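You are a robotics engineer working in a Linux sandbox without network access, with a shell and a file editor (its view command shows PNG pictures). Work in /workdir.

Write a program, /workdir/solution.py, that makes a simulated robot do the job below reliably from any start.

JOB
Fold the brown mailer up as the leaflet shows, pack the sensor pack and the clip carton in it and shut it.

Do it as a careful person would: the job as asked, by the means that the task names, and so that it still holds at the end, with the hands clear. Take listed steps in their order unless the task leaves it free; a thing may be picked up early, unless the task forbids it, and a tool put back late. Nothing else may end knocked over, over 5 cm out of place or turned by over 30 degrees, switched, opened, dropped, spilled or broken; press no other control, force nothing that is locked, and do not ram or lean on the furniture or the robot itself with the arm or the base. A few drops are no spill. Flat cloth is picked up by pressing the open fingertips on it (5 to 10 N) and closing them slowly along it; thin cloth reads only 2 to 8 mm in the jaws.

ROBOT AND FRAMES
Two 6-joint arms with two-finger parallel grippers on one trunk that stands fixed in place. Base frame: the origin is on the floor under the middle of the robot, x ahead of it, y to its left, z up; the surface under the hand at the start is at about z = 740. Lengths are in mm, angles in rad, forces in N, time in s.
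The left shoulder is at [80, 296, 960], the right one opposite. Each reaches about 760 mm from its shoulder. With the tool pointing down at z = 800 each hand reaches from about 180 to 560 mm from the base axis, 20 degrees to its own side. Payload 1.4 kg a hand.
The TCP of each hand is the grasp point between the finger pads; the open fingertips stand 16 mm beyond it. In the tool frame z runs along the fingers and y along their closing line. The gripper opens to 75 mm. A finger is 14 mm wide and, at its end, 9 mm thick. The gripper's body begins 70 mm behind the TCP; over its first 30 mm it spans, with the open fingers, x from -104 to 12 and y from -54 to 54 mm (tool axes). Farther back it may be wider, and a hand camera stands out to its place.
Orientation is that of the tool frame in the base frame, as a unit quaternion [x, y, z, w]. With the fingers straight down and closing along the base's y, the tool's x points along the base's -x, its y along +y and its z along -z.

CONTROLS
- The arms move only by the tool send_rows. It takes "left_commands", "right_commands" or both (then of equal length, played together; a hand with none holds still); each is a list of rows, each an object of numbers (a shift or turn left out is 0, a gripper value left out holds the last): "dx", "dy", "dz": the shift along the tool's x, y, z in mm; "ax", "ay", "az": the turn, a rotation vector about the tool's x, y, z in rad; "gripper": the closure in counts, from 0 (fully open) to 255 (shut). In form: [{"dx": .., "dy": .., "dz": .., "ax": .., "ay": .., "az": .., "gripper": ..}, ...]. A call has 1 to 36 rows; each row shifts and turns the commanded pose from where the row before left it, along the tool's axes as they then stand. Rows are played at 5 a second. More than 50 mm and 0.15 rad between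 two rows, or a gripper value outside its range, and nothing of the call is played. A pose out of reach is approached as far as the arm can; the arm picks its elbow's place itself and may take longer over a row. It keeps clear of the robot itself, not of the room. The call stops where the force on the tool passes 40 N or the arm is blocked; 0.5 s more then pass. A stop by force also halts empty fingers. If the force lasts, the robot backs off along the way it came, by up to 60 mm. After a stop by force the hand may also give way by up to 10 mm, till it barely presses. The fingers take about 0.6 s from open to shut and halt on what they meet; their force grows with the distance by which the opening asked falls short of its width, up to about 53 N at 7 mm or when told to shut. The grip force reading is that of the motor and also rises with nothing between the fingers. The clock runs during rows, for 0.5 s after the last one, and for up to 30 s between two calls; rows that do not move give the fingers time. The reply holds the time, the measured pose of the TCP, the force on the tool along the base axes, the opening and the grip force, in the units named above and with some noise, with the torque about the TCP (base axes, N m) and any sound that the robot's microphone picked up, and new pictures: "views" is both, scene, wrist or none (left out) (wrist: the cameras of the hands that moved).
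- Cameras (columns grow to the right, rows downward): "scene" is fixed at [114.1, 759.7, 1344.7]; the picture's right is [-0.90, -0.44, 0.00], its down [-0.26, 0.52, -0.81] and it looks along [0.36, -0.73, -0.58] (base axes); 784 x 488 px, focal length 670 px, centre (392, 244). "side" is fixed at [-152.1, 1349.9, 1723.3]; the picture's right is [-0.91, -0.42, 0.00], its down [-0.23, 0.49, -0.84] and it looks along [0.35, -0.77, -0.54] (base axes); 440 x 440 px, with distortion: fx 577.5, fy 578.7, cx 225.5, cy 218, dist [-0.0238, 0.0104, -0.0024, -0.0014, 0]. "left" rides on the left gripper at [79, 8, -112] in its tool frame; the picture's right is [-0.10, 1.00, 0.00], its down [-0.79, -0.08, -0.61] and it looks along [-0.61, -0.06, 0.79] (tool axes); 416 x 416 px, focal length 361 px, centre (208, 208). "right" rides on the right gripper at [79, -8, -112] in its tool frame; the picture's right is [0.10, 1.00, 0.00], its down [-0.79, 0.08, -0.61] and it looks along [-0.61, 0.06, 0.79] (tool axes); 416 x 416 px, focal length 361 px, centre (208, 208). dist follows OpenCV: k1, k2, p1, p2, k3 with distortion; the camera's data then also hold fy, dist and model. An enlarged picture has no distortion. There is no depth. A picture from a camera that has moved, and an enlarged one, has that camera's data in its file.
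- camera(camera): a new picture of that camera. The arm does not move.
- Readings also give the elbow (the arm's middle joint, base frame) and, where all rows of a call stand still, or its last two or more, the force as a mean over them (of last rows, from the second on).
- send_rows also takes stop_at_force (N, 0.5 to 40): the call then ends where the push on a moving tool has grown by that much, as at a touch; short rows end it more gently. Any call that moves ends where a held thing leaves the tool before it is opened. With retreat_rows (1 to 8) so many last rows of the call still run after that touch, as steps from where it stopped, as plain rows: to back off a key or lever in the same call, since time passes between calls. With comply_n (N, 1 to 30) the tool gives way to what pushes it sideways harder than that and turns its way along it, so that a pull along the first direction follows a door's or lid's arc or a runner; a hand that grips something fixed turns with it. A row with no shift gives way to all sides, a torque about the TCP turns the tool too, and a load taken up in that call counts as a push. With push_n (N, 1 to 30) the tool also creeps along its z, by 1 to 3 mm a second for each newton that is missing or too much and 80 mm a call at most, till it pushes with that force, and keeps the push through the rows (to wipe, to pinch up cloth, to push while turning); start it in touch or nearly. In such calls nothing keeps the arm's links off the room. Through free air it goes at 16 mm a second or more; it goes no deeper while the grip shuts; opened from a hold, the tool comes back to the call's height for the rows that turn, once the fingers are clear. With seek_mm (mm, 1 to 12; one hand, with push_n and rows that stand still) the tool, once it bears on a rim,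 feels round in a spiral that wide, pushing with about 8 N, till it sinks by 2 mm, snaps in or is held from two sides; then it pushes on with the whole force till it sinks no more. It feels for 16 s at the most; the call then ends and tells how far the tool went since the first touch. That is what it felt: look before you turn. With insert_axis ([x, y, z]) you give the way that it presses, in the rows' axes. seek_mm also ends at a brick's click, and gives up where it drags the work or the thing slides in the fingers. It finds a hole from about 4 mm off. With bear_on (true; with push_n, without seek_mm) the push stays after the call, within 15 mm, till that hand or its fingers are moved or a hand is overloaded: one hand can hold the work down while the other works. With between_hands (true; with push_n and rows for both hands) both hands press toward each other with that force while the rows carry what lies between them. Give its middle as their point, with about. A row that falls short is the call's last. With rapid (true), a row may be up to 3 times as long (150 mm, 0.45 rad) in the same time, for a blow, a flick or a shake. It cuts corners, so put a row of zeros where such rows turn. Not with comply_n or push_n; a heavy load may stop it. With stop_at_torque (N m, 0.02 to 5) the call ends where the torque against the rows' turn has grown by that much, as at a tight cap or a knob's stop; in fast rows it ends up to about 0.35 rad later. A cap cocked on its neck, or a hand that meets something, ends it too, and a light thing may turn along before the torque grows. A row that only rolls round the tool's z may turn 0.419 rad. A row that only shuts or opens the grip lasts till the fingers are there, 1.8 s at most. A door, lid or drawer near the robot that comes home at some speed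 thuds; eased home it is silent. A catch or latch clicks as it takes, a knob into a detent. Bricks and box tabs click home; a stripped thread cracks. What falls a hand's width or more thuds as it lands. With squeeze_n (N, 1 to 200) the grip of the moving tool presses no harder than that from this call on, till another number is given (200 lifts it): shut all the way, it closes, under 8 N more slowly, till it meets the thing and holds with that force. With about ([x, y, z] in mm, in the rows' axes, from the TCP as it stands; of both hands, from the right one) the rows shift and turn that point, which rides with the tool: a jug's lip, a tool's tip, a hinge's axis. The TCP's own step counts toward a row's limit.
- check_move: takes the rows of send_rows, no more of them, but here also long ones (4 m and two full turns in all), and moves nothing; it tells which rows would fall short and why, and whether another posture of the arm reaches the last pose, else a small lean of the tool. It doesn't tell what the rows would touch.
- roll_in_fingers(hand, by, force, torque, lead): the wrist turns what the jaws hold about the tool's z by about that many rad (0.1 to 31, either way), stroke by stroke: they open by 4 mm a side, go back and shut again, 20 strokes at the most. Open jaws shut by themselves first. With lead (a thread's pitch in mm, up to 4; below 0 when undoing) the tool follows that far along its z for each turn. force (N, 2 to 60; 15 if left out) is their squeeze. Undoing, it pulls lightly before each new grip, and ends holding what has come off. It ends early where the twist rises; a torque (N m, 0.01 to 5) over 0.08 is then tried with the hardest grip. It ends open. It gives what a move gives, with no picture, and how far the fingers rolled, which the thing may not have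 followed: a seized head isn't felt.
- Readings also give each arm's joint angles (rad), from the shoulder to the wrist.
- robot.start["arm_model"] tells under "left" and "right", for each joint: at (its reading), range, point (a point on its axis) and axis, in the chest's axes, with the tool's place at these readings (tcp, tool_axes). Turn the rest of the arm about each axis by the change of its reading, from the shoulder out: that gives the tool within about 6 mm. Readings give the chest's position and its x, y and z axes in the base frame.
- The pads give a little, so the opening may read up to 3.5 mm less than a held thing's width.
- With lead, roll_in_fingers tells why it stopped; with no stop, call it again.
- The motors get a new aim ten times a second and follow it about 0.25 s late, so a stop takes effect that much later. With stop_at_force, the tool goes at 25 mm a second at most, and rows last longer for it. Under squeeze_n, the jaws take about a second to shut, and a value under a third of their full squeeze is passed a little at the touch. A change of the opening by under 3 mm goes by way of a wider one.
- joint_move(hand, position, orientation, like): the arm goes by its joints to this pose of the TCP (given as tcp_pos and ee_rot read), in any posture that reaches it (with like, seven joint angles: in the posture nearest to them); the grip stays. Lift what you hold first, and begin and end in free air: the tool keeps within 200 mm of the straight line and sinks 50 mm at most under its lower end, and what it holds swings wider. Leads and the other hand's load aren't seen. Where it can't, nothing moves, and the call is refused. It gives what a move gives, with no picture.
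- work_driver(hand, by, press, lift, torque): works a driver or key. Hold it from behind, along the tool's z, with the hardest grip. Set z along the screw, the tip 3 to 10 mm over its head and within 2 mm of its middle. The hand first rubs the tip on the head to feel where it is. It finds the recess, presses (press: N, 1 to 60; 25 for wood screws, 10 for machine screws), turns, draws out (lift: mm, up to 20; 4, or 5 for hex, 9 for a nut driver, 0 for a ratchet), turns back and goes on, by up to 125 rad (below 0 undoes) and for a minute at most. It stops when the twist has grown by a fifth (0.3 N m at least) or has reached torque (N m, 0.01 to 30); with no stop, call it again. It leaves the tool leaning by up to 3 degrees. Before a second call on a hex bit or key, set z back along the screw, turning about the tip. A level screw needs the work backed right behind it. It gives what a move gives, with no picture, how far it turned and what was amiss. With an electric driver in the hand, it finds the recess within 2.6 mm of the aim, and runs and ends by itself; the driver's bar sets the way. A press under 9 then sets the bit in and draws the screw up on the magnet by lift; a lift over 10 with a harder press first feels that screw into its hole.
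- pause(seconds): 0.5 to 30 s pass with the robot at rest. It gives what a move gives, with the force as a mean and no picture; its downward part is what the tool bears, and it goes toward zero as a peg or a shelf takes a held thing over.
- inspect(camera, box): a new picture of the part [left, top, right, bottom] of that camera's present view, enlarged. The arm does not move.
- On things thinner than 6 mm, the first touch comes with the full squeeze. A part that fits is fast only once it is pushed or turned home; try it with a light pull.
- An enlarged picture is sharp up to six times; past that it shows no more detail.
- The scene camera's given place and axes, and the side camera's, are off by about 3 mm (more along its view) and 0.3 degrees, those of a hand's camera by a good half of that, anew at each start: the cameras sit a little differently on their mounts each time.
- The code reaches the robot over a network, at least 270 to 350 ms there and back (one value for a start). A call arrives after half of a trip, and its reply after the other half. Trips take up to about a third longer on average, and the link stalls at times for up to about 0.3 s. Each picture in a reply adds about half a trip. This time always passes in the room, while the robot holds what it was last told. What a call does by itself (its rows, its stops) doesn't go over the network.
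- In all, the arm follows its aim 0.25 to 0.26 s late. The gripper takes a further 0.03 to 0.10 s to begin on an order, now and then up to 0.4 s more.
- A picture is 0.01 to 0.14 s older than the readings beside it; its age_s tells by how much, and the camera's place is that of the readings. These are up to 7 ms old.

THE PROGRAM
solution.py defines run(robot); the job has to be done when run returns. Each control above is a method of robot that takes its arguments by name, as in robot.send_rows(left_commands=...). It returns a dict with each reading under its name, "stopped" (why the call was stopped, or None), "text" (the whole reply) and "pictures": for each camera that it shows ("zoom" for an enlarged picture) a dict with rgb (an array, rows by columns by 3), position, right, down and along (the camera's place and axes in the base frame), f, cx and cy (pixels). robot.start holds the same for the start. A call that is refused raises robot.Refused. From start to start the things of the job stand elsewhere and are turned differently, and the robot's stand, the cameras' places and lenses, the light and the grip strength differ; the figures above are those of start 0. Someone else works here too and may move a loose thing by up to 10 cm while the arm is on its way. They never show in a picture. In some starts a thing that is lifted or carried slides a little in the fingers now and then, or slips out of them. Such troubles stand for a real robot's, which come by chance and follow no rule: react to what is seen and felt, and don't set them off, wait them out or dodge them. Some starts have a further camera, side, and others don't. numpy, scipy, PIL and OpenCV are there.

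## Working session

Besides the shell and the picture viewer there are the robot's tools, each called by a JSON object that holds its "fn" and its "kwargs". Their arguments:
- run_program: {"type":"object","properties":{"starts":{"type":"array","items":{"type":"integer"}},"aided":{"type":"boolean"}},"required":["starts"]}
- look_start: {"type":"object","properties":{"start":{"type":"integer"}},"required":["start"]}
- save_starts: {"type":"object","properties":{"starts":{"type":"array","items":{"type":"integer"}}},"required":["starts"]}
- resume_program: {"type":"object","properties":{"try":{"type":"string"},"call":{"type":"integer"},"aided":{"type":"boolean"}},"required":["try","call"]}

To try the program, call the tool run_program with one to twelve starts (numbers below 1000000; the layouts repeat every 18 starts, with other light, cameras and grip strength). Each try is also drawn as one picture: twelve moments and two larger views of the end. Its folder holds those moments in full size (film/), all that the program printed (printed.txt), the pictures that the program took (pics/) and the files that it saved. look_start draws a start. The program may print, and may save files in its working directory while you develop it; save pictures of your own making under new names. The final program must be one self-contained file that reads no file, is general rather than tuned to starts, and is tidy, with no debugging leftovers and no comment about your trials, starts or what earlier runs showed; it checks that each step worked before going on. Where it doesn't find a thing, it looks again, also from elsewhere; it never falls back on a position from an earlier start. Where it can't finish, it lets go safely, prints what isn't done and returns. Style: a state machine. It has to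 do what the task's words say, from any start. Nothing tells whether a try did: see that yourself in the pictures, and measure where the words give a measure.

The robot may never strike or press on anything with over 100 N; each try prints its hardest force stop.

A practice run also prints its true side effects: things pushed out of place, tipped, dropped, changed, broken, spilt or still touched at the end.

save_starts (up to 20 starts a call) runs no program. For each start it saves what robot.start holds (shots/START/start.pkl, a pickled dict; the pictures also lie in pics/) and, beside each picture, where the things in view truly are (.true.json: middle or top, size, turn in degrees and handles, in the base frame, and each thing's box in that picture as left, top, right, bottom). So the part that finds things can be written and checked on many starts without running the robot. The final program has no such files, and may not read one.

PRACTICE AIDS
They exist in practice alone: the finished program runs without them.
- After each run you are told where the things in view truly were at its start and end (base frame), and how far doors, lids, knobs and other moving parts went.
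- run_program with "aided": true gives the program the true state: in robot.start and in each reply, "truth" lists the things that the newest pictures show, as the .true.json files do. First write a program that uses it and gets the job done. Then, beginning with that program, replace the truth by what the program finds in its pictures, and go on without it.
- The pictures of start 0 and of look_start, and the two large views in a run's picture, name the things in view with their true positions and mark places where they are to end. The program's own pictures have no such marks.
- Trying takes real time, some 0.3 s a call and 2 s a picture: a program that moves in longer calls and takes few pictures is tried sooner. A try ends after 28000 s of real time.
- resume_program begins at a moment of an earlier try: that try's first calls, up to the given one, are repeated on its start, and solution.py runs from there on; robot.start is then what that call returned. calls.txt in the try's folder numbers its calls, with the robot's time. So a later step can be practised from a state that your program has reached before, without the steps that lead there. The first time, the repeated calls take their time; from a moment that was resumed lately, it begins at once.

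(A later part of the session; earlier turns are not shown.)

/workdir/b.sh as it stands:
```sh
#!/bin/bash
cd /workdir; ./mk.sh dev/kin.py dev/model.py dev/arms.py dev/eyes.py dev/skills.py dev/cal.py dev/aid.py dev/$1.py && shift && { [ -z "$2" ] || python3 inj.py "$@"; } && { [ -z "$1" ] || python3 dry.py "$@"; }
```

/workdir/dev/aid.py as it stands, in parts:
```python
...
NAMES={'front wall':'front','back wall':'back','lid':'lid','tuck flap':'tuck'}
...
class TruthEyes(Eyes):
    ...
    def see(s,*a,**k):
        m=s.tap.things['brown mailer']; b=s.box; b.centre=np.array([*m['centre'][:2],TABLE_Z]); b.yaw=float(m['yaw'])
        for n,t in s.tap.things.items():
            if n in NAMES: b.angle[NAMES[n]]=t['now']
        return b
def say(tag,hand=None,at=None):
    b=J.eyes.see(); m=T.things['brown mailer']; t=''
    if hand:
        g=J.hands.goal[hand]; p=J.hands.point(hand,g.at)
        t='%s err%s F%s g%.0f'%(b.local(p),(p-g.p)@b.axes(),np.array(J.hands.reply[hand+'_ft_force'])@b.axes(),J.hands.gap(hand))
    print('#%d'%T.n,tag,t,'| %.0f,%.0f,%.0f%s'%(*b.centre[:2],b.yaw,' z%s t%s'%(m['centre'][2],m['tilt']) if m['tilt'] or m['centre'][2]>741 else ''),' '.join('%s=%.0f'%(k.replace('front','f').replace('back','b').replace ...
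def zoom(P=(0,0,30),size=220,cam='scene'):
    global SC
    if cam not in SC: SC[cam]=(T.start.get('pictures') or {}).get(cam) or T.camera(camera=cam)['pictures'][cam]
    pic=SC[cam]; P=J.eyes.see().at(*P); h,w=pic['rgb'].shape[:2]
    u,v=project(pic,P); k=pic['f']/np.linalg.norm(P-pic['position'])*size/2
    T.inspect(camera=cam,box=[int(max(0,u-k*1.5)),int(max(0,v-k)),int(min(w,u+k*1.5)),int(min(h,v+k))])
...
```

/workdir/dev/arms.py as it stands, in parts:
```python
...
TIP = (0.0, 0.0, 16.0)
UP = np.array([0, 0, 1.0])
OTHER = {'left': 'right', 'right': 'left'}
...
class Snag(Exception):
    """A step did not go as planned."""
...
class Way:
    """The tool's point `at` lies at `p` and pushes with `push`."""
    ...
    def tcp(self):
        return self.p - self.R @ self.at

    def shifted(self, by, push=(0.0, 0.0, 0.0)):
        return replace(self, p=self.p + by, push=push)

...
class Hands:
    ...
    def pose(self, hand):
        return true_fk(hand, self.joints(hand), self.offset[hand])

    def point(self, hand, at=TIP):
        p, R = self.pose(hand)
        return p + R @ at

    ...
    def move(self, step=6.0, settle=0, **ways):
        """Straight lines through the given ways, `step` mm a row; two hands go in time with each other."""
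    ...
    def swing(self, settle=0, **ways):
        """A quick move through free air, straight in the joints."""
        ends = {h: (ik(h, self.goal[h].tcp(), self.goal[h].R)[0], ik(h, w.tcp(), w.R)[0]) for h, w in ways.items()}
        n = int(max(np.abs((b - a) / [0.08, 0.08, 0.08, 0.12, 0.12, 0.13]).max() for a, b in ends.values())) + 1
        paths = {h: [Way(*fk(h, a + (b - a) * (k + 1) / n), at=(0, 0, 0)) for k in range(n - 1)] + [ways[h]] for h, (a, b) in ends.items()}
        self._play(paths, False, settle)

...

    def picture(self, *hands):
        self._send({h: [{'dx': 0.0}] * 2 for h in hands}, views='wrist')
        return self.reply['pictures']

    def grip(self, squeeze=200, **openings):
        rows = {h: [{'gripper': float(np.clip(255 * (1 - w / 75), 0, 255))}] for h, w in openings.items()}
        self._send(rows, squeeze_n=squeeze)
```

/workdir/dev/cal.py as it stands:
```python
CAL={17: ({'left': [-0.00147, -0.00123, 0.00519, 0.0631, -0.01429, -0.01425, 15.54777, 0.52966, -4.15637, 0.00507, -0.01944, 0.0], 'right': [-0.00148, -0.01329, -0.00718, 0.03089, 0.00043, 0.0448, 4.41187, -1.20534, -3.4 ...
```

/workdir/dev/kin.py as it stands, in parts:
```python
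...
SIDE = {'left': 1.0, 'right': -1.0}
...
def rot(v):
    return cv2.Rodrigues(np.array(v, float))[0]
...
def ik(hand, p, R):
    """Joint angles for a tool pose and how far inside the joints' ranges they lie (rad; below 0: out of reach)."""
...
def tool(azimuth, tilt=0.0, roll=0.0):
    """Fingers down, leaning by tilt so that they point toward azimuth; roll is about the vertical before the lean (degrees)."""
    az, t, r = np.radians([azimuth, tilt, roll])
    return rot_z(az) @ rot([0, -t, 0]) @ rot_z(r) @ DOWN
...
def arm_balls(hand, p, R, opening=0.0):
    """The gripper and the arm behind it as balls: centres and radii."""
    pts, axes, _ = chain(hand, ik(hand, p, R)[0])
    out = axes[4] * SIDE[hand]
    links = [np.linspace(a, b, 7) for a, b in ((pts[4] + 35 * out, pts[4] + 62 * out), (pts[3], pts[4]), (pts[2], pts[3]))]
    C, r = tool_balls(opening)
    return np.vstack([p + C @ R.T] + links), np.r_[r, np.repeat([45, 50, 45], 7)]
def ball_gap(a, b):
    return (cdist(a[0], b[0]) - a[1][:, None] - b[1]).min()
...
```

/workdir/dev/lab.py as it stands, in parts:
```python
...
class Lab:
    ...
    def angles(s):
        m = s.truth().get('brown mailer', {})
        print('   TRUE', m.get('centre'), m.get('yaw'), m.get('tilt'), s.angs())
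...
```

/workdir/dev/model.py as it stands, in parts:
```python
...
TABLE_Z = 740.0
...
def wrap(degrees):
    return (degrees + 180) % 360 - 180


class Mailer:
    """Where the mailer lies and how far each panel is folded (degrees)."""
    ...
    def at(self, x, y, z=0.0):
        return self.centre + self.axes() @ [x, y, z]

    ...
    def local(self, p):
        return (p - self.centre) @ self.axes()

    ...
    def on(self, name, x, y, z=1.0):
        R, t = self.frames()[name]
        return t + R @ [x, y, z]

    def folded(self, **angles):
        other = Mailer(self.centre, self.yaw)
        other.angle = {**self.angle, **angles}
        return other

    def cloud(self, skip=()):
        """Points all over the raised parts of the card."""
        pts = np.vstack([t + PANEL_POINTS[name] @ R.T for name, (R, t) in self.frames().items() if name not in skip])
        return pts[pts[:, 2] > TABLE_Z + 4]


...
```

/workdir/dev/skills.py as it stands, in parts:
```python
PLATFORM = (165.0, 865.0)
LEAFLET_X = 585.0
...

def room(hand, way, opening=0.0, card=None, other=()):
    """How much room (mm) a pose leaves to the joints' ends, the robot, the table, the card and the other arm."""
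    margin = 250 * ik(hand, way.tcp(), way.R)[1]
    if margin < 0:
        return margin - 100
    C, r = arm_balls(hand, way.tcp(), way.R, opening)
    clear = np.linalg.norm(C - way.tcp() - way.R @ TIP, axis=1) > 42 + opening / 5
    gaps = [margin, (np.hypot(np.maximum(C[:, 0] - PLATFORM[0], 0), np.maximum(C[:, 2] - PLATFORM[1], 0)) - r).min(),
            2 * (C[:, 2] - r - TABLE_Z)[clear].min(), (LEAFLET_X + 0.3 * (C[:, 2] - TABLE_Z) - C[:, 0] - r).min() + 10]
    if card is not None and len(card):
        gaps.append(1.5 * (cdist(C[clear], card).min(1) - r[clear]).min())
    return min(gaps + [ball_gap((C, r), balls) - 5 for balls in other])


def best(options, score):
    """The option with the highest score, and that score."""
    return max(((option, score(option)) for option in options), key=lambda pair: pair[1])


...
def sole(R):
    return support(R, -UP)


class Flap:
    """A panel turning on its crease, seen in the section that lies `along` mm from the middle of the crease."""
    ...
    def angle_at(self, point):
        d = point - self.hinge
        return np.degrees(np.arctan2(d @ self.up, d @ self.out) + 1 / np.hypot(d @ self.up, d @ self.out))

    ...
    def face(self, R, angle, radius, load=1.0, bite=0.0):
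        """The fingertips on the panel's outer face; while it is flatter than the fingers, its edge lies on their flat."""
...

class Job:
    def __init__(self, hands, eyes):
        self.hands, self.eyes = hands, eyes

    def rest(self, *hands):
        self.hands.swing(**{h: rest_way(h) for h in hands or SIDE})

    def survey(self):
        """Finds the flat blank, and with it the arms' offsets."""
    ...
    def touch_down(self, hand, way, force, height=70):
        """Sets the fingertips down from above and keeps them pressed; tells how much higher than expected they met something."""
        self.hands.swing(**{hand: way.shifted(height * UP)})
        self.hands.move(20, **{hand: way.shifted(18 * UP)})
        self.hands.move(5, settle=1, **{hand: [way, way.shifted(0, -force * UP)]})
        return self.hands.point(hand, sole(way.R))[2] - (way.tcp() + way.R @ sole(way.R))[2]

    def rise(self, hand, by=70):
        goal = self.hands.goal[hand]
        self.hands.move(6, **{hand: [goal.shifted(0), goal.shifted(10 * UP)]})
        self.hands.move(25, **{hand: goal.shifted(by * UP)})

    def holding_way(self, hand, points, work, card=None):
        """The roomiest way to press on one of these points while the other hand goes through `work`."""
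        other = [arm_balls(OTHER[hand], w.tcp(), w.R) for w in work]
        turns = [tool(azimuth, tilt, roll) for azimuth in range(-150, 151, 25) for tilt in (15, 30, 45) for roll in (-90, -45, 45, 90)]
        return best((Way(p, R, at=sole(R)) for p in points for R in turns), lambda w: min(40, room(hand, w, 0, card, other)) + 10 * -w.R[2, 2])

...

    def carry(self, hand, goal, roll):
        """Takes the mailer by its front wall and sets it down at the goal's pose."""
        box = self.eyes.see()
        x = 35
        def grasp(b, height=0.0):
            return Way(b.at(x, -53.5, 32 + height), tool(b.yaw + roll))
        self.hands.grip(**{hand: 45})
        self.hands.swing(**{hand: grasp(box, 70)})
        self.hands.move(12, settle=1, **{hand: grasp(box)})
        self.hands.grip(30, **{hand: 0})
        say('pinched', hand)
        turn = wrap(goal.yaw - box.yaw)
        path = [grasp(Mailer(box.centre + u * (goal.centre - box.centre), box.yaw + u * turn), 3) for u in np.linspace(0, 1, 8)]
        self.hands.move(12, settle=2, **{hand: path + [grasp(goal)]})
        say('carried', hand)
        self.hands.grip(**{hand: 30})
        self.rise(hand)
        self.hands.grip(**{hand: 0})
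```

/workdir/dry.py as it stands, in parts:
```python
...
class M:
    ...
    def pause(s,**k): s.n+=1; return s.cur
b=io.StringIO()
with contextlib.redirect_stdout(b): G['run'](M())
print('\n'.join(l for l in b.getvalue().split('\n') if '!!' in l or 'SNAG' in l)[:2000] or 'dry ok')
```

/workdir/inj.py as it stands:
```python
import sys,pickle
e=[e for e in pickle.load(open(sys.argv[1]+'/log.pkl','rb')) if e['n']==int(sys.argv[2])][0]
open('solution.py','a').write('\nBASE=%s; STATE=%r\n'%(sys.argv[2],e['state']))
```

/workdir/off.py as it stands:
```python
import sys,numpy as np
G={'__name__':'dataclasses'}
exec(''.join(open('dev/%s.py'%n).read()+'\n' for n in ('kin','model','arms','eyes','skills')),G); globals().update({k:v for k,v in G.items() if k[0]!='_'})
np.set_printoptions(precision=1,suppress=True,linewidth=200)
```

```bash
cd /workdir
python3 - <<'E'
s=open('dev/skills.py').read()
a=s.index("def room("); b=s.index("def best(")
s=s[:a]+'''def tool_gap(way, opening, cloud):
    """The least distance from the gripper, apart from its very tips, to these points."""
    x, y, z = ((cloud - way.tcp()) @ way.R).T
    s, y = 16 - z, np.abs(y)
    parts = ((16 - s, s - 81, x - 7, -(x + 7 + s) / 1.41, y - opening / 2 - np.interp(s, (25, 81), (9, 29)), opening / 2 - y if opening else -y - 99),
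             (81 - s, s - 118, x - 12, -x - 104, y - max(45, opening / 2 + 17)),
             (103 - s, s - 230, np.hypot(x + 44, y) - 32),
             (112 - s, s - 160, -x, x - 103, y - 28))
    return min(np.max(part, 0).min() for part in parts)


def room(hand, way, opening=0.0, card=None, other=()):
    """How much room (mm) a pose leaves to the joints' ends, the robot, the table, the card and the other arm."""
    margin = 250 * ik(hand, way.tcp(), way.R)[1]
    if margin < 0:
        return margin - 100
    C, r = arm_balls(hand, way.tcp(), way.R, opening)
    clear = np.linalg.norm(C - way.tcp() - way.R @ TIP, axis=1) > 42 + opening / 5
    gaps = [margin, (np.hypot(np.maximum(C[:, 0] - PLATFORM[0], 0), np.maximum(C[:, 2] - PLATFORM[1], 0)) - r).min(),
            2 * (C[:, 2] - r - TABLE_Z)[clear].min(), (LEAFLET_X + 0.3 * (C[:, 2] - TABLE_Z) - C[:, 0] - r).min() + 10]
    if card is not None and len(card):
        gaps += [2 * tool_gap(way, opening, card), (cdist(C[-21:], card).min(1) - r[-21:]).min()]
    return min(gaps + [ball_gap((C, r), balls) - 5 for balls in other])


'''+s[b:]
s=s.replace("self.hands.move(5, settle=1, **{hand: [way, way.shifted(0, -force * UP)]})","self.hands.move(5, settle=1, **{hand: [way.shifted(-3 * UP), way.shifted(-2 * UP, -force * UP)]})")
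a=s.index("    def carry(self")
s=s[:a]+'''    def pinch(self, hand, way):
        """Takes hold of the raised front wall."""
        hands = self.hands
        over = way.shifted(-11 * self.eyes.box.way(0, 1) * np.cos(np.radians(self.eyes.box.angle['front'])) / 0.6)
        hands.grip(**{hand: 65})
        hands.swing(**{hand: over.shifted(70 * UP)})
        hands.move(12, **{hand: over})
        hands.move(8, settle=1, **{hand: way})
        hands.grip(30, **{hand: 0})
        say('pinched', hand)

    def let_go(self, hand):
        self.hands.grip(**{hand: 40})
        self.rise(hand)
        self.hands.grip(**{hand: 0})

    def carry(self, goal):
        """Takes the mailer by its front wall and sets it down at the goal's pose."""
        box = self.eyes.see()
        turn = wrap(goal.yaw - box.yaw)
        poses = [Mailer(box.centre + u * (goal.centre - box.centre), box.yaw + u * turn) for u in np.linspace(0, 1, 8)]
        def path(hand, x, roll, skew):
            return [wall_grasp(b, x, roll, skew) for b in poses]
        plan, score = best(product(SIDE, (-40, 40), (0, 180), (-25, 0, 25)), lambda o: min(50, *(room(o[0], w, 30) for w in path(*o))) - abs(o[3]) / 10)
        hand, ways = plan[0], path(*plan)
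        print(plan, score)
        self.pinch(hand, ways[0])
        self.hands.move(12, settle=2, **{hand: [w.shifted(3 * UP) for w in ways] + ways[-1:]})
        say('carried', hand)
        self.let_go(hand)
        self.rest(hand)

    def fold_back_wall(self):
        """Holds the back wall down and swings the base up against it."""
        hands, box = self.hands, self.eyes.see()
        def arc(start, end, load=1.0):
            ways = []
            for a in np.linspace(start, end, int(abs(end - start) / 10) + 2):
                way = wall_grasp(box, 40, 180, -30, a, 22 * max(0, a - 85) / 63)
                normal = box.way(0, np.sin(np.radians(a)), np.cos(np.radians(a)))
                ways.append(way.shifted(0, load * (0.01 * a * normal - np.interp(a, (40, 85, 120, 150), (0, 4, 3, 1)) * UP)))
            return ways
        upright = np.array([box.at(x, 53.5, z) for x in range(-200, 201, 10) for z in range(5, 110, 10)])
        hold, score = self.holding_way('right', [box.at(x, 80, 2) for x in (-40, 0, 40)], arc(0, 90)[::3], upright)
        print(score, hold.R[:, 2])
        self.pinch('left', arc(0, 0)[0])
        self.touch_down('right', hold, 10)
        hands.move(8, settle=1, left=arc(0, 90))
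        say(90, 'left')
        self.rise('right', 15)
        hands.move(20, right=hands.goal['right'].shifted(box.way(0, 120, 30)))
        self.rest('right')
        hands.move(6, settle=1, left=arc(90, 147))
        say(147, 'left')
        hands.wait(8)
        hands.move(8, settle=1, left=arc(147, 0, 0.3))
        self.let_go('left')
        self.rest()

    def fold_front_wall(self, hand='right'):
        """Folds the raised front wall on past the upright, so far that it springs back to it."""
        hands, box = self.hands, self.eyes.see()
        wall = Flap(box, 'front', 25)
        roll, score = best((90, -90), lambda r: min(room(hand, w) for w in wall.arc(wall.turn(45, r), 45, 150, 44)))
        R = wall.turn(45, roll)
        hold, sh = self.holding_way(OTHER[hand], [box.at(x, y, 2) for y in (0, 10) for x in (-60, -40)], wall.arc(R, 45, 120, 44)[::2], np.vstack([box.cloud(), box.folded(front=120).cloud()]))
        print(score, sh, hold.R[:, 2])
        self.touch_down(OTHER[hand], hold, 9)
        start = wall.face(R, wall.rest, 44, 0)
        hands.swing(**{hand: start.shifted(40 * wall.out + 30 * UP)})
        hands.move(12, **{hand: start.shifted(10 * wall.out)})
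        hands.move(5, settle=1, **{hand: wall.arc(R, wall.rest, 125, 44, 1, 0.3)})
        say(125, hand)
        self.rise(OTHER[hand], 100)
        self.rest(OTHER[hand])
        hands.move(4, settle=1, **{hand: [wall.face(R, a, r, 1, 0.6) for a, r in ((135, 42), (150, 38))]})
        say(wall.angle_at(hands.point(hand, hands.goal[hand].at)), hand)
        hands.move(4, settle=1, **{hand: hands.goal[hand].shifted(0, -7 * UP)})
        say(wall.angle_at(hands.point(hand, hands.goal[hand].at)), hand)
        hands.wait(8)
        hands.move(6, **{hand: wall.arc(R, 150, 80, 44, 0)})
        hands.move(12, **{hand: hands.goal[hand].shifted(30 * wall.out + 50 * UP)})
        self.rest()
'''
s=s.replace("class Job:",'''def wall_grasp(box, x, roll, skew, raised=0.0, lean=0.0):
    """The pinch on the upright front wall, with the base raised about the back crease and the wall leaning back."""
    crease = box.at(x, 53.5 - 107 * np.cos(np.radians(raised)), 1 + 107 * np.sin(np.radians(raised)))
    turn = rot(np.radians(-lean) * box.way(1, 0))
    return Way(crease + 30 * turn @ UP, turn @ tool(box.yaw + roll + 90, skew, -90))


class Job:''')
open('dev/skills.py','w').write(s)
s=open('dev/arms.py').read()
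s=s.replace("    def picture(self","    def wait(self, seconds):\n        self.reply = self.robot.pause(seconds=seconds)\n\n    def picture(self")
open('dev/arms.py','w').write(s)
s=open('dry.py').read()
s=s.replace("print('\\n'.join(l for l in b.getvalue().split('\\n') if '!!' in l or 'SNAG' in l)","print('\\n'.join(l for l in b.getvalue().split('\\n') if '!!' in l or 'SNAG' in l or l[:1]!='#')")
open('dry.py','w').write(s)
s=open('dev/aid.py').read()
s=s.replace("def zoom(",'''def fake(centre=None,yaw=None,**angles):
    if type(T.r).__name__!='M': return
    m=T.things['brown mailer']=dict(T.things['brown mailer'])
    if centre: m['centre']=[*centre,741]; m['yaw']=yaw
    for n,k in NAMES.items():
        if k in angles: T.things[n]=dict(T.things[n],now=angles[k])
    T.r.cur['truth']=[]
def zoom(''')
open('dev/aid.py','w').write(s)
E
cat > dev/x6.py <<'E'
START=17
def exp():
    H=J.hands; H.grip(left=0,right=0); J.rest()
    J.carry(Mailer((387,100),180)); fake((387,100),180)
    J.fold_back_wall(); fake(back=87,front=48); say('back')
    J.carry(Mailer((410,0),-90)); fake((410,0),-90); say('A')
    J.fold_front_wall(); say('end'); zoom((0,0,80),350)
E
./b.sh x6 runs/027_start17 39
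```

```text
('left', -40, 180, 0) 50.0
39.08357503972754 [ 0.2  0.7 -0.7]
('right', 40, 180, 25) 22.25926595928202
!!path 44 right -0.09 [364.  -34.3 855.7] [ 39.6  61.4  43.9  93.1  73.9 -55.9]
!!path 45 right -0.09 [364.  -34.3 855.7] [ 39.6  61.4  43.9  93.1  73.9 -55.9]
!!path 46 right -0.06 [374.7 -56.3 867.6] [ 36.4  57.6  48.2  91.3  75.  -52.9]
-11.1374560090592 12.65705251264607 [ 0.3  0.  -1. ]
!!path 50 right -1 body 9 [266.4 -18.4 812.4]
!!gap 50 -55 [393.5  38.7 732.1] [266.4 -18.4 812.4]
!!path 51 right -1 body -8 [297.9 -16.9 781.5]
!!path 52 right -1 body 5 [313.  -15.6 789.1]
!!gap 52 -21 [393.5  38.7 732.1] [364.3 -19.3 781.5]
!!gap 53 -19 [423.6  22.3 781.1] [364.3 -19.3 781.5]
!!gap 54 7 [422.7  26.2 866.6] [364.3 -19.3 781.5]
```

```bash
cd /workdir && cat >> off.py <<'E'
def pair(hand,options,path,box,points,holdcard,top=12,opening=0,upto=None,show=4):
    """path(option)->[(way,cloud)]"""
    res=[]
    for o in options:
        sc=60
        for w,c in path(o):
            sc=min(sc,room(hand,w,opening,c))
            if sc<0: break
        res.append((round(sc),o))
    res.sort(key=lambda r:-r[0])
    if points is None: 
        for r in res[:show]: print(r)
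        return res
    X=OTHER[hand]; holds=[]
    for p in points:
        for az in range(-150,151,15):
            for tilt in (0,15,30,45):
                for roll in (-90,-45,0,45,90,135,-135):
                    R=tool(az,tilt,roll); w=Way(box.at(*p,2),R,at=sole(R)); s=room(X,w,0,holdcard)
                    if s>12: holds.append((s,(p,az,tilt,roll),arm_balls(X,w.tcp(),w.R)))
    out=[]
    for sc,o in res[:top]:
        B=[arm_balls(hand,w.tcp(),w.R,opening) for w,c in path(o)[:upto]]
        B=(np.vstack([b[0] for b in B]),np.concatenate([b[1] for b in B]))
        h=max(((min(s,ball_gap(B,bb)-5),round(s),k) for s,k,bb in holds),default=(-99,0,0))
        out.append((round(min(sc,h[0])),sc,o,round(h[0]),h[2]))
    out.sort(key=lambda r:-r[0])
    for r in out[:show]: print(r)
    return out
E
cat > o2.py <<'E'
from off import *
for c,yaw,hand in (((410,0),-90,'right'),((430,0),-90,'right'),((400,0),-135,'left'),((387,100),180,'left')):
    b=Mailer(c,yaw).folded(back=87,front=48); print(c,yaw,hand)
    cl={a:b.folded(front=a).cloud(skip=('front','front_earL','front_earR')) for a in (50,)}[50]
    def path(o):
        x,tilt,roll,skew=o; f=Flap(b,'front',x); R=f.turn(tilt,roll,skew)
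        return [(f.face(R,a,44),cl) for a in (48,90,125,150)]
    pair(hand,product((-40,0,40),(35,45),(90,-90),(-30,-15,0,15,30)),path,b,[(x,y) for x in (-60,60) for y in (5,)],np.vstack([b.cloud(),b.folded(front=125).cloud()]),upto=3,show=3)
E
time python3 o2.py
```

```text
(410, 0) -90 right
(-11, 26, (0, 35, 90, -15), -11, ((60, 5), -45, 15, -45))
(-14, 24, (-40, 35, 90, -30), -14, ((60, 5), -45, 15, -45))
(-16, 21, (40, 35, 90, 0), -16, ((60, 5), -45, 15, -45))
(430, 0) -90 right
(-16, 40, (0, 35, 90, -15), -16, ((60, 5), -45, 15, -45))
(-20, 36, (40, 35, 90, 0), -20, ((60, 5), -45, 15, -45))
(-21, 39, (-40, 35, 90, -30), -21, ((60, 5), -45, 15, -45))
(400, 0) -135 left
(6, 55, (-40, 45, 90, 15), 6, ((-60, 5), 0, 15, 45))
(6, 55, (-40, 45, -90, 15), 6, ((-60, 5), 0, 15, 45))
(4, 54, (-40, 45, 90, 0), 4, ((-60, 5), 0, 15, 45))
(387, 100) 180 left
(-99, 60, (-40, 35, 90, -30), -99, 0)
(-99, 60, (-40, 35, 90, -15), -99, 0)
(-99, 60, (-40, 35, 90, 0), -99, 0)
real	0m8.688s
user	0m8.818s
sys	0m0.069s
```

```bash
cd /workdir && cat > o3.py <<'E'
from off import *
b=Mailer((420,0),-90).folded(back=87,front=48); card=np.vstack([b.cloud(),b.folded(front=125).cloud()])
for az,tilt,roll in ((-75,30,0),(-90,30,0),(-75,40,0),(-60,30,-30)):
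    R=tool(az,tilt,roll); w=Way(b.at(-60,5,2),R,at=sole(R)); q,m=ik('left',w.tcp(),R); C,r=arm_balls('left',w.tcp(),R)
    print(az,tilt,roll,np.degrees(q),round(room('left',w)),round(tool_gap(w,0,card),1),round((cdist(C[-21:],card).min(1)-r[-21:]).min()))
E
python3 o3.py
```

```text
-75 30 0 [ 28.9  39.6 106.3  12.3  68.9 -42. ] 85 -1.1 -22
-90 30 0 [ 27.9  42.2 100.5  22.2  63.8 -58.6] 85 7.0 -36
-75 40 0 [ 25.5  37.5 115.1  -1.2  60.7 -41.9] 72 -1.0 5
-60 30 -30 [ 32.4  36.5 113.6   2.8  76.6 -54.3] 83 0.7 8
```

```bash
cd /workdir
cat > o2.py <<'E'
from off import *
for c,yaw,hand in (((420,0),-90,'right'),((420,60),-90,'right'),((400,0),-135,'left'),((387,100),180,'left')):
    b=Mailer(c,yaw).folded(back=87,front=48,lid=-48); print(c,yaw,hand)
    cl=b.cloud(skip=('front','front_earL','front_earR'))
    def path(o):
        x,tilt,roll,skew=o; f=Flap(b,'front',x); R=f.turn(tilt,roll,skew)
        return [(f.face(R,a,44),cl) for a in (48,90,125,150)]
    pair(hand,product((-40,0,40),(35,45),(90,-90),(-30,-15,0,15,30)),path,b,[(x,y) for x in (-60,60) for y in (10,)],np.vstack([b.cloud(),b.folded(front=125).cloud()]),upto=3,show=2)
b=Mailer((387,100),180)
def path(o):
    x,roll,skew=o; out=[]
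    for y,z,lean in ((62,163,3),(104,155,28),(90,118,34)):
        W=rot(np.radians(-lean)*b.way(1,0)); out.append((Way(b.at(x,y,z)+W@[0,0,15],W@tool(b.yaw+roll+90,skew,-90)),None))
    return out
pair('right',product((0,30),(0,180),(-30,-20,-10,0,10,20,30)),path,b,None,None)
E
time python3 o2.py
```

```text
(420, 0) -90 right
(19, 31, (40, 35, 90, -30), 19, ((-60, 10), -90, 30, 0))
(16, 33, (40, 35, 90, -15), 16, ((-60, 10), -75, 15, 0))
(420, 60) -90 right
(27, 33, (40, 35, 90, -15), 27, ((-60, 10), 135, 0, -45))
(27, 31, (40, 35, 90, -30), 27, ((-60, 10), 135, 0, -45))
(400, 0) -135 left
(25, 60, (-40, 35, 90, 15), 25, ((60, 10), 45, 15, 0))
(25, 55, (-40, 45, 90, 15), 25, ((60, 10), 45, 15, 0))
(387, 100) 180 left
(25, 60, (-40, 45, 90, -15), 25, ((60, 10), 0, 15, 0))
(25, 60, (-40, 45, 90, 0), 25, ((60, 10), 0, 15, 0))
(60, (0, 180, 20))
(60, (0, 180, 30))
(60, (30, 180, 10))
(60, (30, 180, 20))
real	0m9.453s
user	0m9.258s
sys	0m0.229s
```

```bash
cd /workdir && python3 - <<'E'
s=open('dev/skills.py').read()
s=s.replace("return [wall_grasp(b, x, roll, skew) for b in poses]","return [wall_grasp(b, x, roll, skew) for b in poses]\n        def lifted(ways):\n            return ways + [ways[0].shifted(50 * UP), ways[-1].shifted(50 * UP)]")
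s=s.replace("for w in path(*o)))","for w in lifted(path(*o))))")
s=s.replace("hands.swing(**{hand: over.shifted(70 * UP)})","hands.swing(**{hand: over.shifted(50 * UP)})")
s=s.replace("""        self.rise(hand)
        self.hands.grip(**{hand: 0})""","""        self.rise(hand, 45)
        self.hands.grip(**{hand: 0})""")
s=s.replace("def fold_front_wall(self, hand='right'):","""def lean_lid_back(self):
        \"\"\"Creases the upright lid backward, so that it stays out of the hands' way.\"\"\"
        hands, box = self.hands, self.eyes.see()
        def grasp(y, z, lean, push=0.0):
            turn = rot(np.radians(-lean) * box.way(1, 0))
            return Way(box.at(10, y, z) + 14 * turn @ UP, turn @ tool(box.yaw + 270, 20, -90), push * box.way(0, -0.4, -0.9))
        y, z = box.local(box.on('lid', 0, 216.2))[1:]
        start = grasp(y, z, 90 - box.angle['back'] - box.angle['lid'])
        hands.grip(right=65)
        hands.swing(right=start.shifted(-70 * start.R[:, 2]))
        hands.move(12, settle=1, right=start)
        hands.grip(30, right=0)
        say('tuck', 'right')
        hands.move(8, settle=1, right=grasp(100, 156, 26)); say('back', 'right')
        hands.move(4, settle=1, right=grasp(98, 142, 30, 4)); say('mid', 'right')
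        hands.move(4, settle=1, right=grasp(92, 120, 34, 4)); say('Z', 'right')
        hands.wait(8)
        hands.move(8, settle=1, right=[grasp(110, 128, 36), grasp(128, 134, 42)]); say('up', 'right')
        hands.grip(right=40)
        hands.move(12, right=hands.goal['right'].shifted(-60 * hands.goal['right'].R[:, 2]))
        hands.grip(right=0)
        self.rest()

    def fold_front_wall(self, hand='left'):""")
s=s.replace("wall = Flap(box, 'front', 25)","wall = Flap(box, 'front', -35)")
s=s.replace("for x in (-60, -40)], wall.arc","for x in (60, 40)], wall.arc")
s=s.replace("for azimuth in range(-150, 151, 25) for tilt in (15, 30, 45) for roll in (-90, -45, 45, 90)]","for azimuth in range(-150, 151, 25) for tilt in (15, 30, 45) for roll in (-90, -45, 0, 45, 90)]")
open('dev/skills.py','w').write(s)
E
cat > dev/x6.py <<'E'
START=17
def exp():
    H=J.hands; H.grip(left=0,right=0); J.rest()
    J.carry(Mailer((387,100),180)); fake((387,100),180)
    J.fold_back_wall(); fake(back=87,front=48); say('back')
    J.lean_lid_back(); fake(lid=-48); say('lid')
    J.fold_front_wall(); fake(front=88); say('end')
    J.carry(Mailer((420,0),-90)); fake((420,0),-90); say('A'); zoom((0,0,80),350)
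E
./b.sh x6 runs/027_start17 39
```

```text
('left', -40, 180, 0) 50.0
39.08357503972754 [ 0.2  0.7 -0.7]
67.63581151736525 36.03414083953273 [ 0.3  0.  -1. ]
('left', -40, 180, 25) 1.5666580713046852
!!path 69 left -0.01 [369.4  30.7 784.3] [ 30.7  52.7  77.5  68.2  77.5 118.7]
!!path 70 left -0.01 [369.4  30.7 784.3] [ 30.7  52.7  77.5  68.2  77.5 118.7]
!!path 71 left -0.01 [373.5  28.8 801.6] [ 30.6  51.1  76.2  70.3  77.5 118.6]
!!path 72 left -0.01 [372.   31.3 814.5] [ 30.5  49.8  75.4  72.9  77.6 118.5]
!!path 73 left -0.01 [372.1  31.6 832. ] [ 30.4  48.3  74.   75.9  77.6 118.4]
```

```bash
cd /workdir && python3 - <<'E'
s=open('dev/skills.py').read()
a=s.index("    def carry(self"); b=s.index("    def fold_back_wall")
s=s[:a]+'''    def carry(self, goal):
        """Takes the mailer by its front wall and sets it down at the goal's pose, taking hold anew where a wrist runs out."""
        for _ in range(4):
            box = self.eyes.see()
            turn = wrap(goal.yaw - box.yaw)
            if abs(turn) < 5 and np.linalg.norm(goal.centre - box.centre) < 12:
                return
            poses = [Mailer(box.centre + u * (goal.centre - box.centre), box.yaw + u * turn) for u in np.linspace(0, 1, 11)]
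            def reach(plan):
                hand, grasp = plan[0], plan[1:]
                rooms = np.minimum.accumulate([min(room(hand, wall_grasp(b, *grasp).shifted(h * UP), 30) for h in (0, 50)) for b in poses])
                count = (rooms > 18).sum()
                return count + min(rooms[count - 1], 50) / 60 - abs(plan[3]) / 500
            plan, count = best(product(SIDE, (-40, 40), (0, 180), (-25, 0, 25)), reach)
            if count < 2:
                raise Snag('the front wall is out of reach')
            hand, ways = plan[0], [wall_grasp(b, *plan[1:]) for b in poses[:int(count)]]
            print(plan, count)
            self.pinch(hand, ways[0])
            self.hands.move(12, settle=2, **{hand: [w.shifted(3 * UP) for w in ways] + ways[-1:]})
            fake(tuple(poses[int(count) - 1].centre[:2]), poses[int(count) - 1].yaw); say('carried', hand)
            self.let_go(hand)
            self.rest(hand)

'''+s[b:]
open('dev/skills.py','w').write(s)
E
./b.sh x6 runs/027_start17 39
```

```text
('left', -40, 180, 0) 11.833333333333334
39.08357503972754 [ 0.2  0.7 -0.7]
67.63581151736525 36.03414083953273 [ 0.3  0.  -1. ]
('left', -40, 180, 0) 10.356078863832817
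('left', -40, 0, 0) 11.833333333333334
```

{"fn": "resume_program", "kwargs": {"try": "runs/027_start17", "call": 39, "aided": true}}

```text
start 17: the program ran to its end; ended at 237 s after 49 calls; force stops 0; side effects: sb box front is still touched; sb box right inner is still touched; picture: runs/033_start17/film.png
truly, at the start (base frame, mm): brown mailer middle [387.0, 68.0, 741.0], turned -149.0 degrees; sensor pack middle [382.0, 270.0, 748.0], turned -12.0 degrees; brown mailer inside top [389.0, 65.0, 742.0], turned -149.0 degrees; clip carton middle [284.0, -147.0, 748.0], turned -23.0 degrees; brown mailer front wall middle [344.0, 138.0, 741.0], turned to 0.0 degrees (shut 90.0, open 0.0); brown mailer right inner wall middle [236.0, -24.0, 741.0], turned to 0.0 degrees (shut 90.0, open 0.0); brown mailer right wall top middle [262.0, -8.0, 741.0], turned to 0.0 degrees (shut 90.0, open 0.0); brown mailer right front ear middle [254.0, 82.0, 741.0], turned to -0.0 degrees (shut 90.0, open 0.0); brown mailer right back ear middle [338.0, -56.0, 741.0], turned to 0.0 degrees (shut 90.0, open 0.0); brown mailer right outer wall middle [289.0, 8.0, 741.0], turned to -0.0 degrees (shut 90.0, open 0.0); brown mailer left front ear middle [436.0, 193.0, 741.0], turned to -0.0 degrees (shut 90.0, open 0.0); brown mailer right lid wing middle [389.0, -125.0, 741.0], turned to 0.0 degrees (shut 90.0, open 0.0); brown mailer back wall middle [430.0, -2.0, 741.0], turned to -0.0 degrees (shut 90.0, open 0.0); brown mailer left outer wall middle [485.0, 128.0, 741.0], turned to -0.0 degrees (shut 90.0, open 0.0); brown mailer lid middle [472.0, -72.0, 741.0], turned to -0.0 degrees (shut 90.0, open 0.0); brown mailer left wall top middle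 [512.0, 144.0, 741.0], turned to 0.0 degrees (shut 90.0, open 0.0)
truly, at the end (base frame, mm): brown mailer middle [367.0, 332.0, 834.0], turned -180.0 degrees; sensor pack middle [310.0, 277.0, 748.0], turned -5.0 degrees; brown mailer inside top [367.0, 330.0, 830.0], turned -180.0 degrees; clip carton middle [204.0, -191.0, 748.0], turned -60.0 degrees; brown mailer front wall middle [361.0, 338.0, 916.0], turned to 5.6 degrees (shut 90.0, open 0.0); brown mailer right front ear middle [255.0, 340.0, 907.0], turned to -8.9 degrees (shut 90.0, open 0.0); brown mailer lid middle [373.0, 218.0, 762.0], turned to 10.3 degrees (shut 90.0, open 0.0); brown mailer back wall middle [372.0, 298.0, 773.0], turned to 68.8 degrees (shut 90.0, open 0.0); brown mailer left lid wing middle [472.0, 217.0, 769.0], turned to 0.2 degrees (shut 90.0, open 0.0); brown mailer left back ear middle [478.0, 300.0, 781.0], turned to -1.3 degrees (shut 90.0, open 0.0); brown mailer left outer wall middle [482.0, 332.0, 843.0], turned to 0.7 degrees (shut 90.0, open 0.0); brown mailer right outer wall middle [252.0, 330.0, 826.0], turned to 2.0 degrees (shut 90.0, open 0.0); brown mailer tuck flap middle [374.0, 140.0, 756.0], turned to 0.8 degrees (shut 90.0, open 0.0); brown mailer left front ear middle [467.0, 342.0, 922.0], turned to -8.8 degrees (shut 90.0, open 0.0); brown mailer right lid wing middle [275.0, 215.0, 755.0], turned to 1.3 degrees (shut 90.0, open 0.0); brown mailer right wall top middle [221.0, 328.0, 824.0], turned to 6.2 degrees (shut 90.0, open 0.0)
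truly, parts that move: brown mailer front wall turns from 90 (shut) to 0 (open) degrees: 0 at the start, -74.7 to 89.6 on the way, 5.6 at the end; brown mailer right inner wall turns from 90 (shut) to 0 (open) degrees: 0 at the start, -0.3 to 5.8 on the way, 5.8 at the end; brown mailer right wall top turns from 90 (shut) to 0 (open) degrees: 0 at the start, -0.5 to 6.2 on the way, 6.2 at the end; brown mailer right front ear turns from 90 (shut) to 0 (open) degrees: -0 at the start, -10.5 to -0 on the way, -8.9 at the end; brown mailer right back ear turns from 90 (shut) to 0 (open) degrees: 0 at the start, -4.7 to 1.3 on the way, 1.2 at the end; brown mailer right outer wall turns from 90 (shut) to 0 (open) degrees: -0 at the start, -1 to 2 on the way, 2 at the end; brown mailer left front ear turns from 90 (shut) to 0 (open) degrees: -0 at the start, -10.5 to -0 on the way, -8.8 at the end; brown mailer right lid wing turns from 90 (shut) to 0 (open) degrees: 0 at the start, 0 to 1.4 on the way, 1.3 at the end
('left', -40, 180, 0) 11.833333333333334
#46 pinched [-38.3 -52.2  33.4] err[0.6 0.3 2.4] F[-2.6  1.   1.4] g2 | 404,33,-179 f=90 feR=-10 feL=-10
#47 carried [-39.  -54.3  33.1] err[1.  0.2 2.1] F[-1.7  0.4  3.1] g2 | 387,99,180 f=90 feR=-10 feL=-10
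39.08357503972754 [ 0.2  0.7 -0.7]
#57 pinched [ 44.1 -68.2  30.2] err[ 4.2 -2.  -0.8] F[-1.1  0.4 -0.5] g2 | 388,87,-179 z743.0 t1 f=60 feR=-9 feL=-9
#61 90 [ 46.2  -9.2 135.7] err[ 6.2 -4.7 -2.3] F[ 0.5 -0.9  2.9] g2 | 389,28,-179 z794.0 t96 f=-33 b=96 feR=-9 feL=-9
#66 147 [46.5 46.7 88.3] err[ 5.2 -8.6  1.1] F[ 1.1 -2.5  1.7] g2 | 392,-71,-179 z777.0 t158 f=-75 b=143 lid=15 feR=-9 beR=-3 feL=-9
#74 back  | 368,330,-180 z834.0 t83 f=6 b=68 lid=10 feR=-9 oR=2 tR=6 iR=5 feL=-9
#78 tuck [ 18.3 110.  160.5] err[  9.3   9.1 -10.3] F[ 0.1  0.8 -0.4] g0 | 367,331,-180 z834.0 t84 f=6 b=68 lid=10 feR=-9 oR=2 tR=6 iR=6 feL=-9
#79 back [ 11.4 108.6 162.7] err[ 1.4  2.5 -5.9] F[-1.5 -2.   0.2] g0 | 367,331,-180 z834.0 t84 f=6 b=68 lid=10 feR=-9 oR=2 tR=6 iR=6 feL=-9
#80 mid [ 16.9 112.8 129.8] err[  6.9   7.8 -24.3] F[-2.6 -2.5  0.9] g0 | 367,331,-180 z834.0 t84 f=6 b=68 lid=10 feR=-9 oR=2 tR=6 iR=6 feL=-9
#81 Z [ 18.8 110.2  99.2] err[  8.8  10.4 -32.4] F[-0.  -0.3  0.2] g0 | 367,331,-180 z834.0 t84 f=6 b=68 lid=10 feR=-9 oR=2 tR=6 iR=6 feL=-9
#83 up [ 11.9 140.3 139.5] err[ 1.9  3.  -4.9] F[-2.1 -1.9 -1.4] g0 | 367,331,-180 z834.0 t84 f=6 b=68 lid=10 feR=-9 oR=2 tR=6 iR=6 feL=-9
#87 lid  | 367,331,-180 z834.0 t84 f=6 b=69 lid=10 feR=-9 oR=2 tR=6 iR=6 feL=-9
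28.861477257025815 -20.786618192194243 [ 0.5  0.5 -0.7]
  >> right hand out of reach, approached as far as the arm can: row 18 (row 18: the arm would meet the other arm; short by 16.0 mm and 0.017 rad)
#88 SNAG the arm was stopped: a pose was out of reach  | 367,332,-180 z834.0 t84 f=6 b=69 lid=10 feR=-9 oR=2 tR=6 iR=6 feL=-9
```

```bash
cd /workdir && python3 - <<'E'
s=open('dev/skills.py').read()
s=s.replace("turn @ tool(box.yaw + roll + 90, skew, -90))","turn @ tool(box.yaw + roll, skew))")
s=s.replace("turn @ tool(box.yaw + 270, 20, -90)","turn @ tool(box.yaw + 180, 20)")
s=s.replace("""        self.rise(hand, 45)
        self.hands.grip(**{hand: 0})""","""        self.hands.move(12, **{hand: self.hands.goal[hand].shifted(-50 * self.hands.goal[hand].R[:, 2])})
        self.rest(hand)
        self.hands.grip(**{hand: 0})""")
s=s.replace("""            self.let_go(hand)
            self.rest(hand)""","""            self.let_go(hand)""")
s=s.replace("""        hands.grip(right=40)
        hands.move(12, right=hands.goal['right'].shifted(-60 * hands.goal['right'].R[:, 2]))
        hands.grip(right=0)
        self.rest()""","""        self.let_go('right')""")
s=s.replace("""        self.let_go('left')
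        self.rest()""","""        self.let_go('left')""")
s=s.replace("wall_grasp(box, 40, 180, -30, a, 22","wall_grasp(box, 40, 180, 25, a, 25")
s=s.replace("(0, 180), (-25, 0, 25)), reach)","(0, 180), (-15, 0, 15, 30)), reach)")
open('dev/skills.py','w').write(s)
E
cat > o1.py <<'E'
from off import *
for yc in (60,100,140):
  m=Mailer((387,yc),180)
  pair('left',product((-40,0,40),(180,),(0,15,25,35),(25,35)),lambda o:[(wall_grasp(m,*o[:3],be,o[3]*max(0,be-85)/63),None) for be in (148,100,50,0)],m,None,None,show=3)
b=Mailer((387,100),180)
def path(o):
    x,roll,skew=o; out=[]
    for y,z,lean,d in ((62,163,3,84),(62,163,3,14),(104,155,28,14),(90,118,34,14),(128,134,42,64)):
        W=rot(np.radians(-lean)*b.way(1,0)); out.append((Way(b.at(x,y,z)+W@[0,0,d],W@tool(b.yaw+roll,skew)),None))
    return out
pair('right',product((0,30),(0,180),(0,10,20,30,40)),path,b,None,None)
E
python3 o1.py
```

```text
(-105, (40, 180, 35, 25))
(-131, (0, 180, 35, 25))
(-157, (40, 180, 25, 25))
(57, (0, 180, 35, 25))
(20, (40, 180, 25, 25))
(18, (-40, 180, 35, 25))
(60, (-40, 180, 35, 25))
(60, (0, 180, 25, 25))
(57, (0, 180, 35, 25))
(60, (0, 180, 30))
(60, (0, 180, 40))
(60, (30, 180, 30))
(57, (30, 180, 20))
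```

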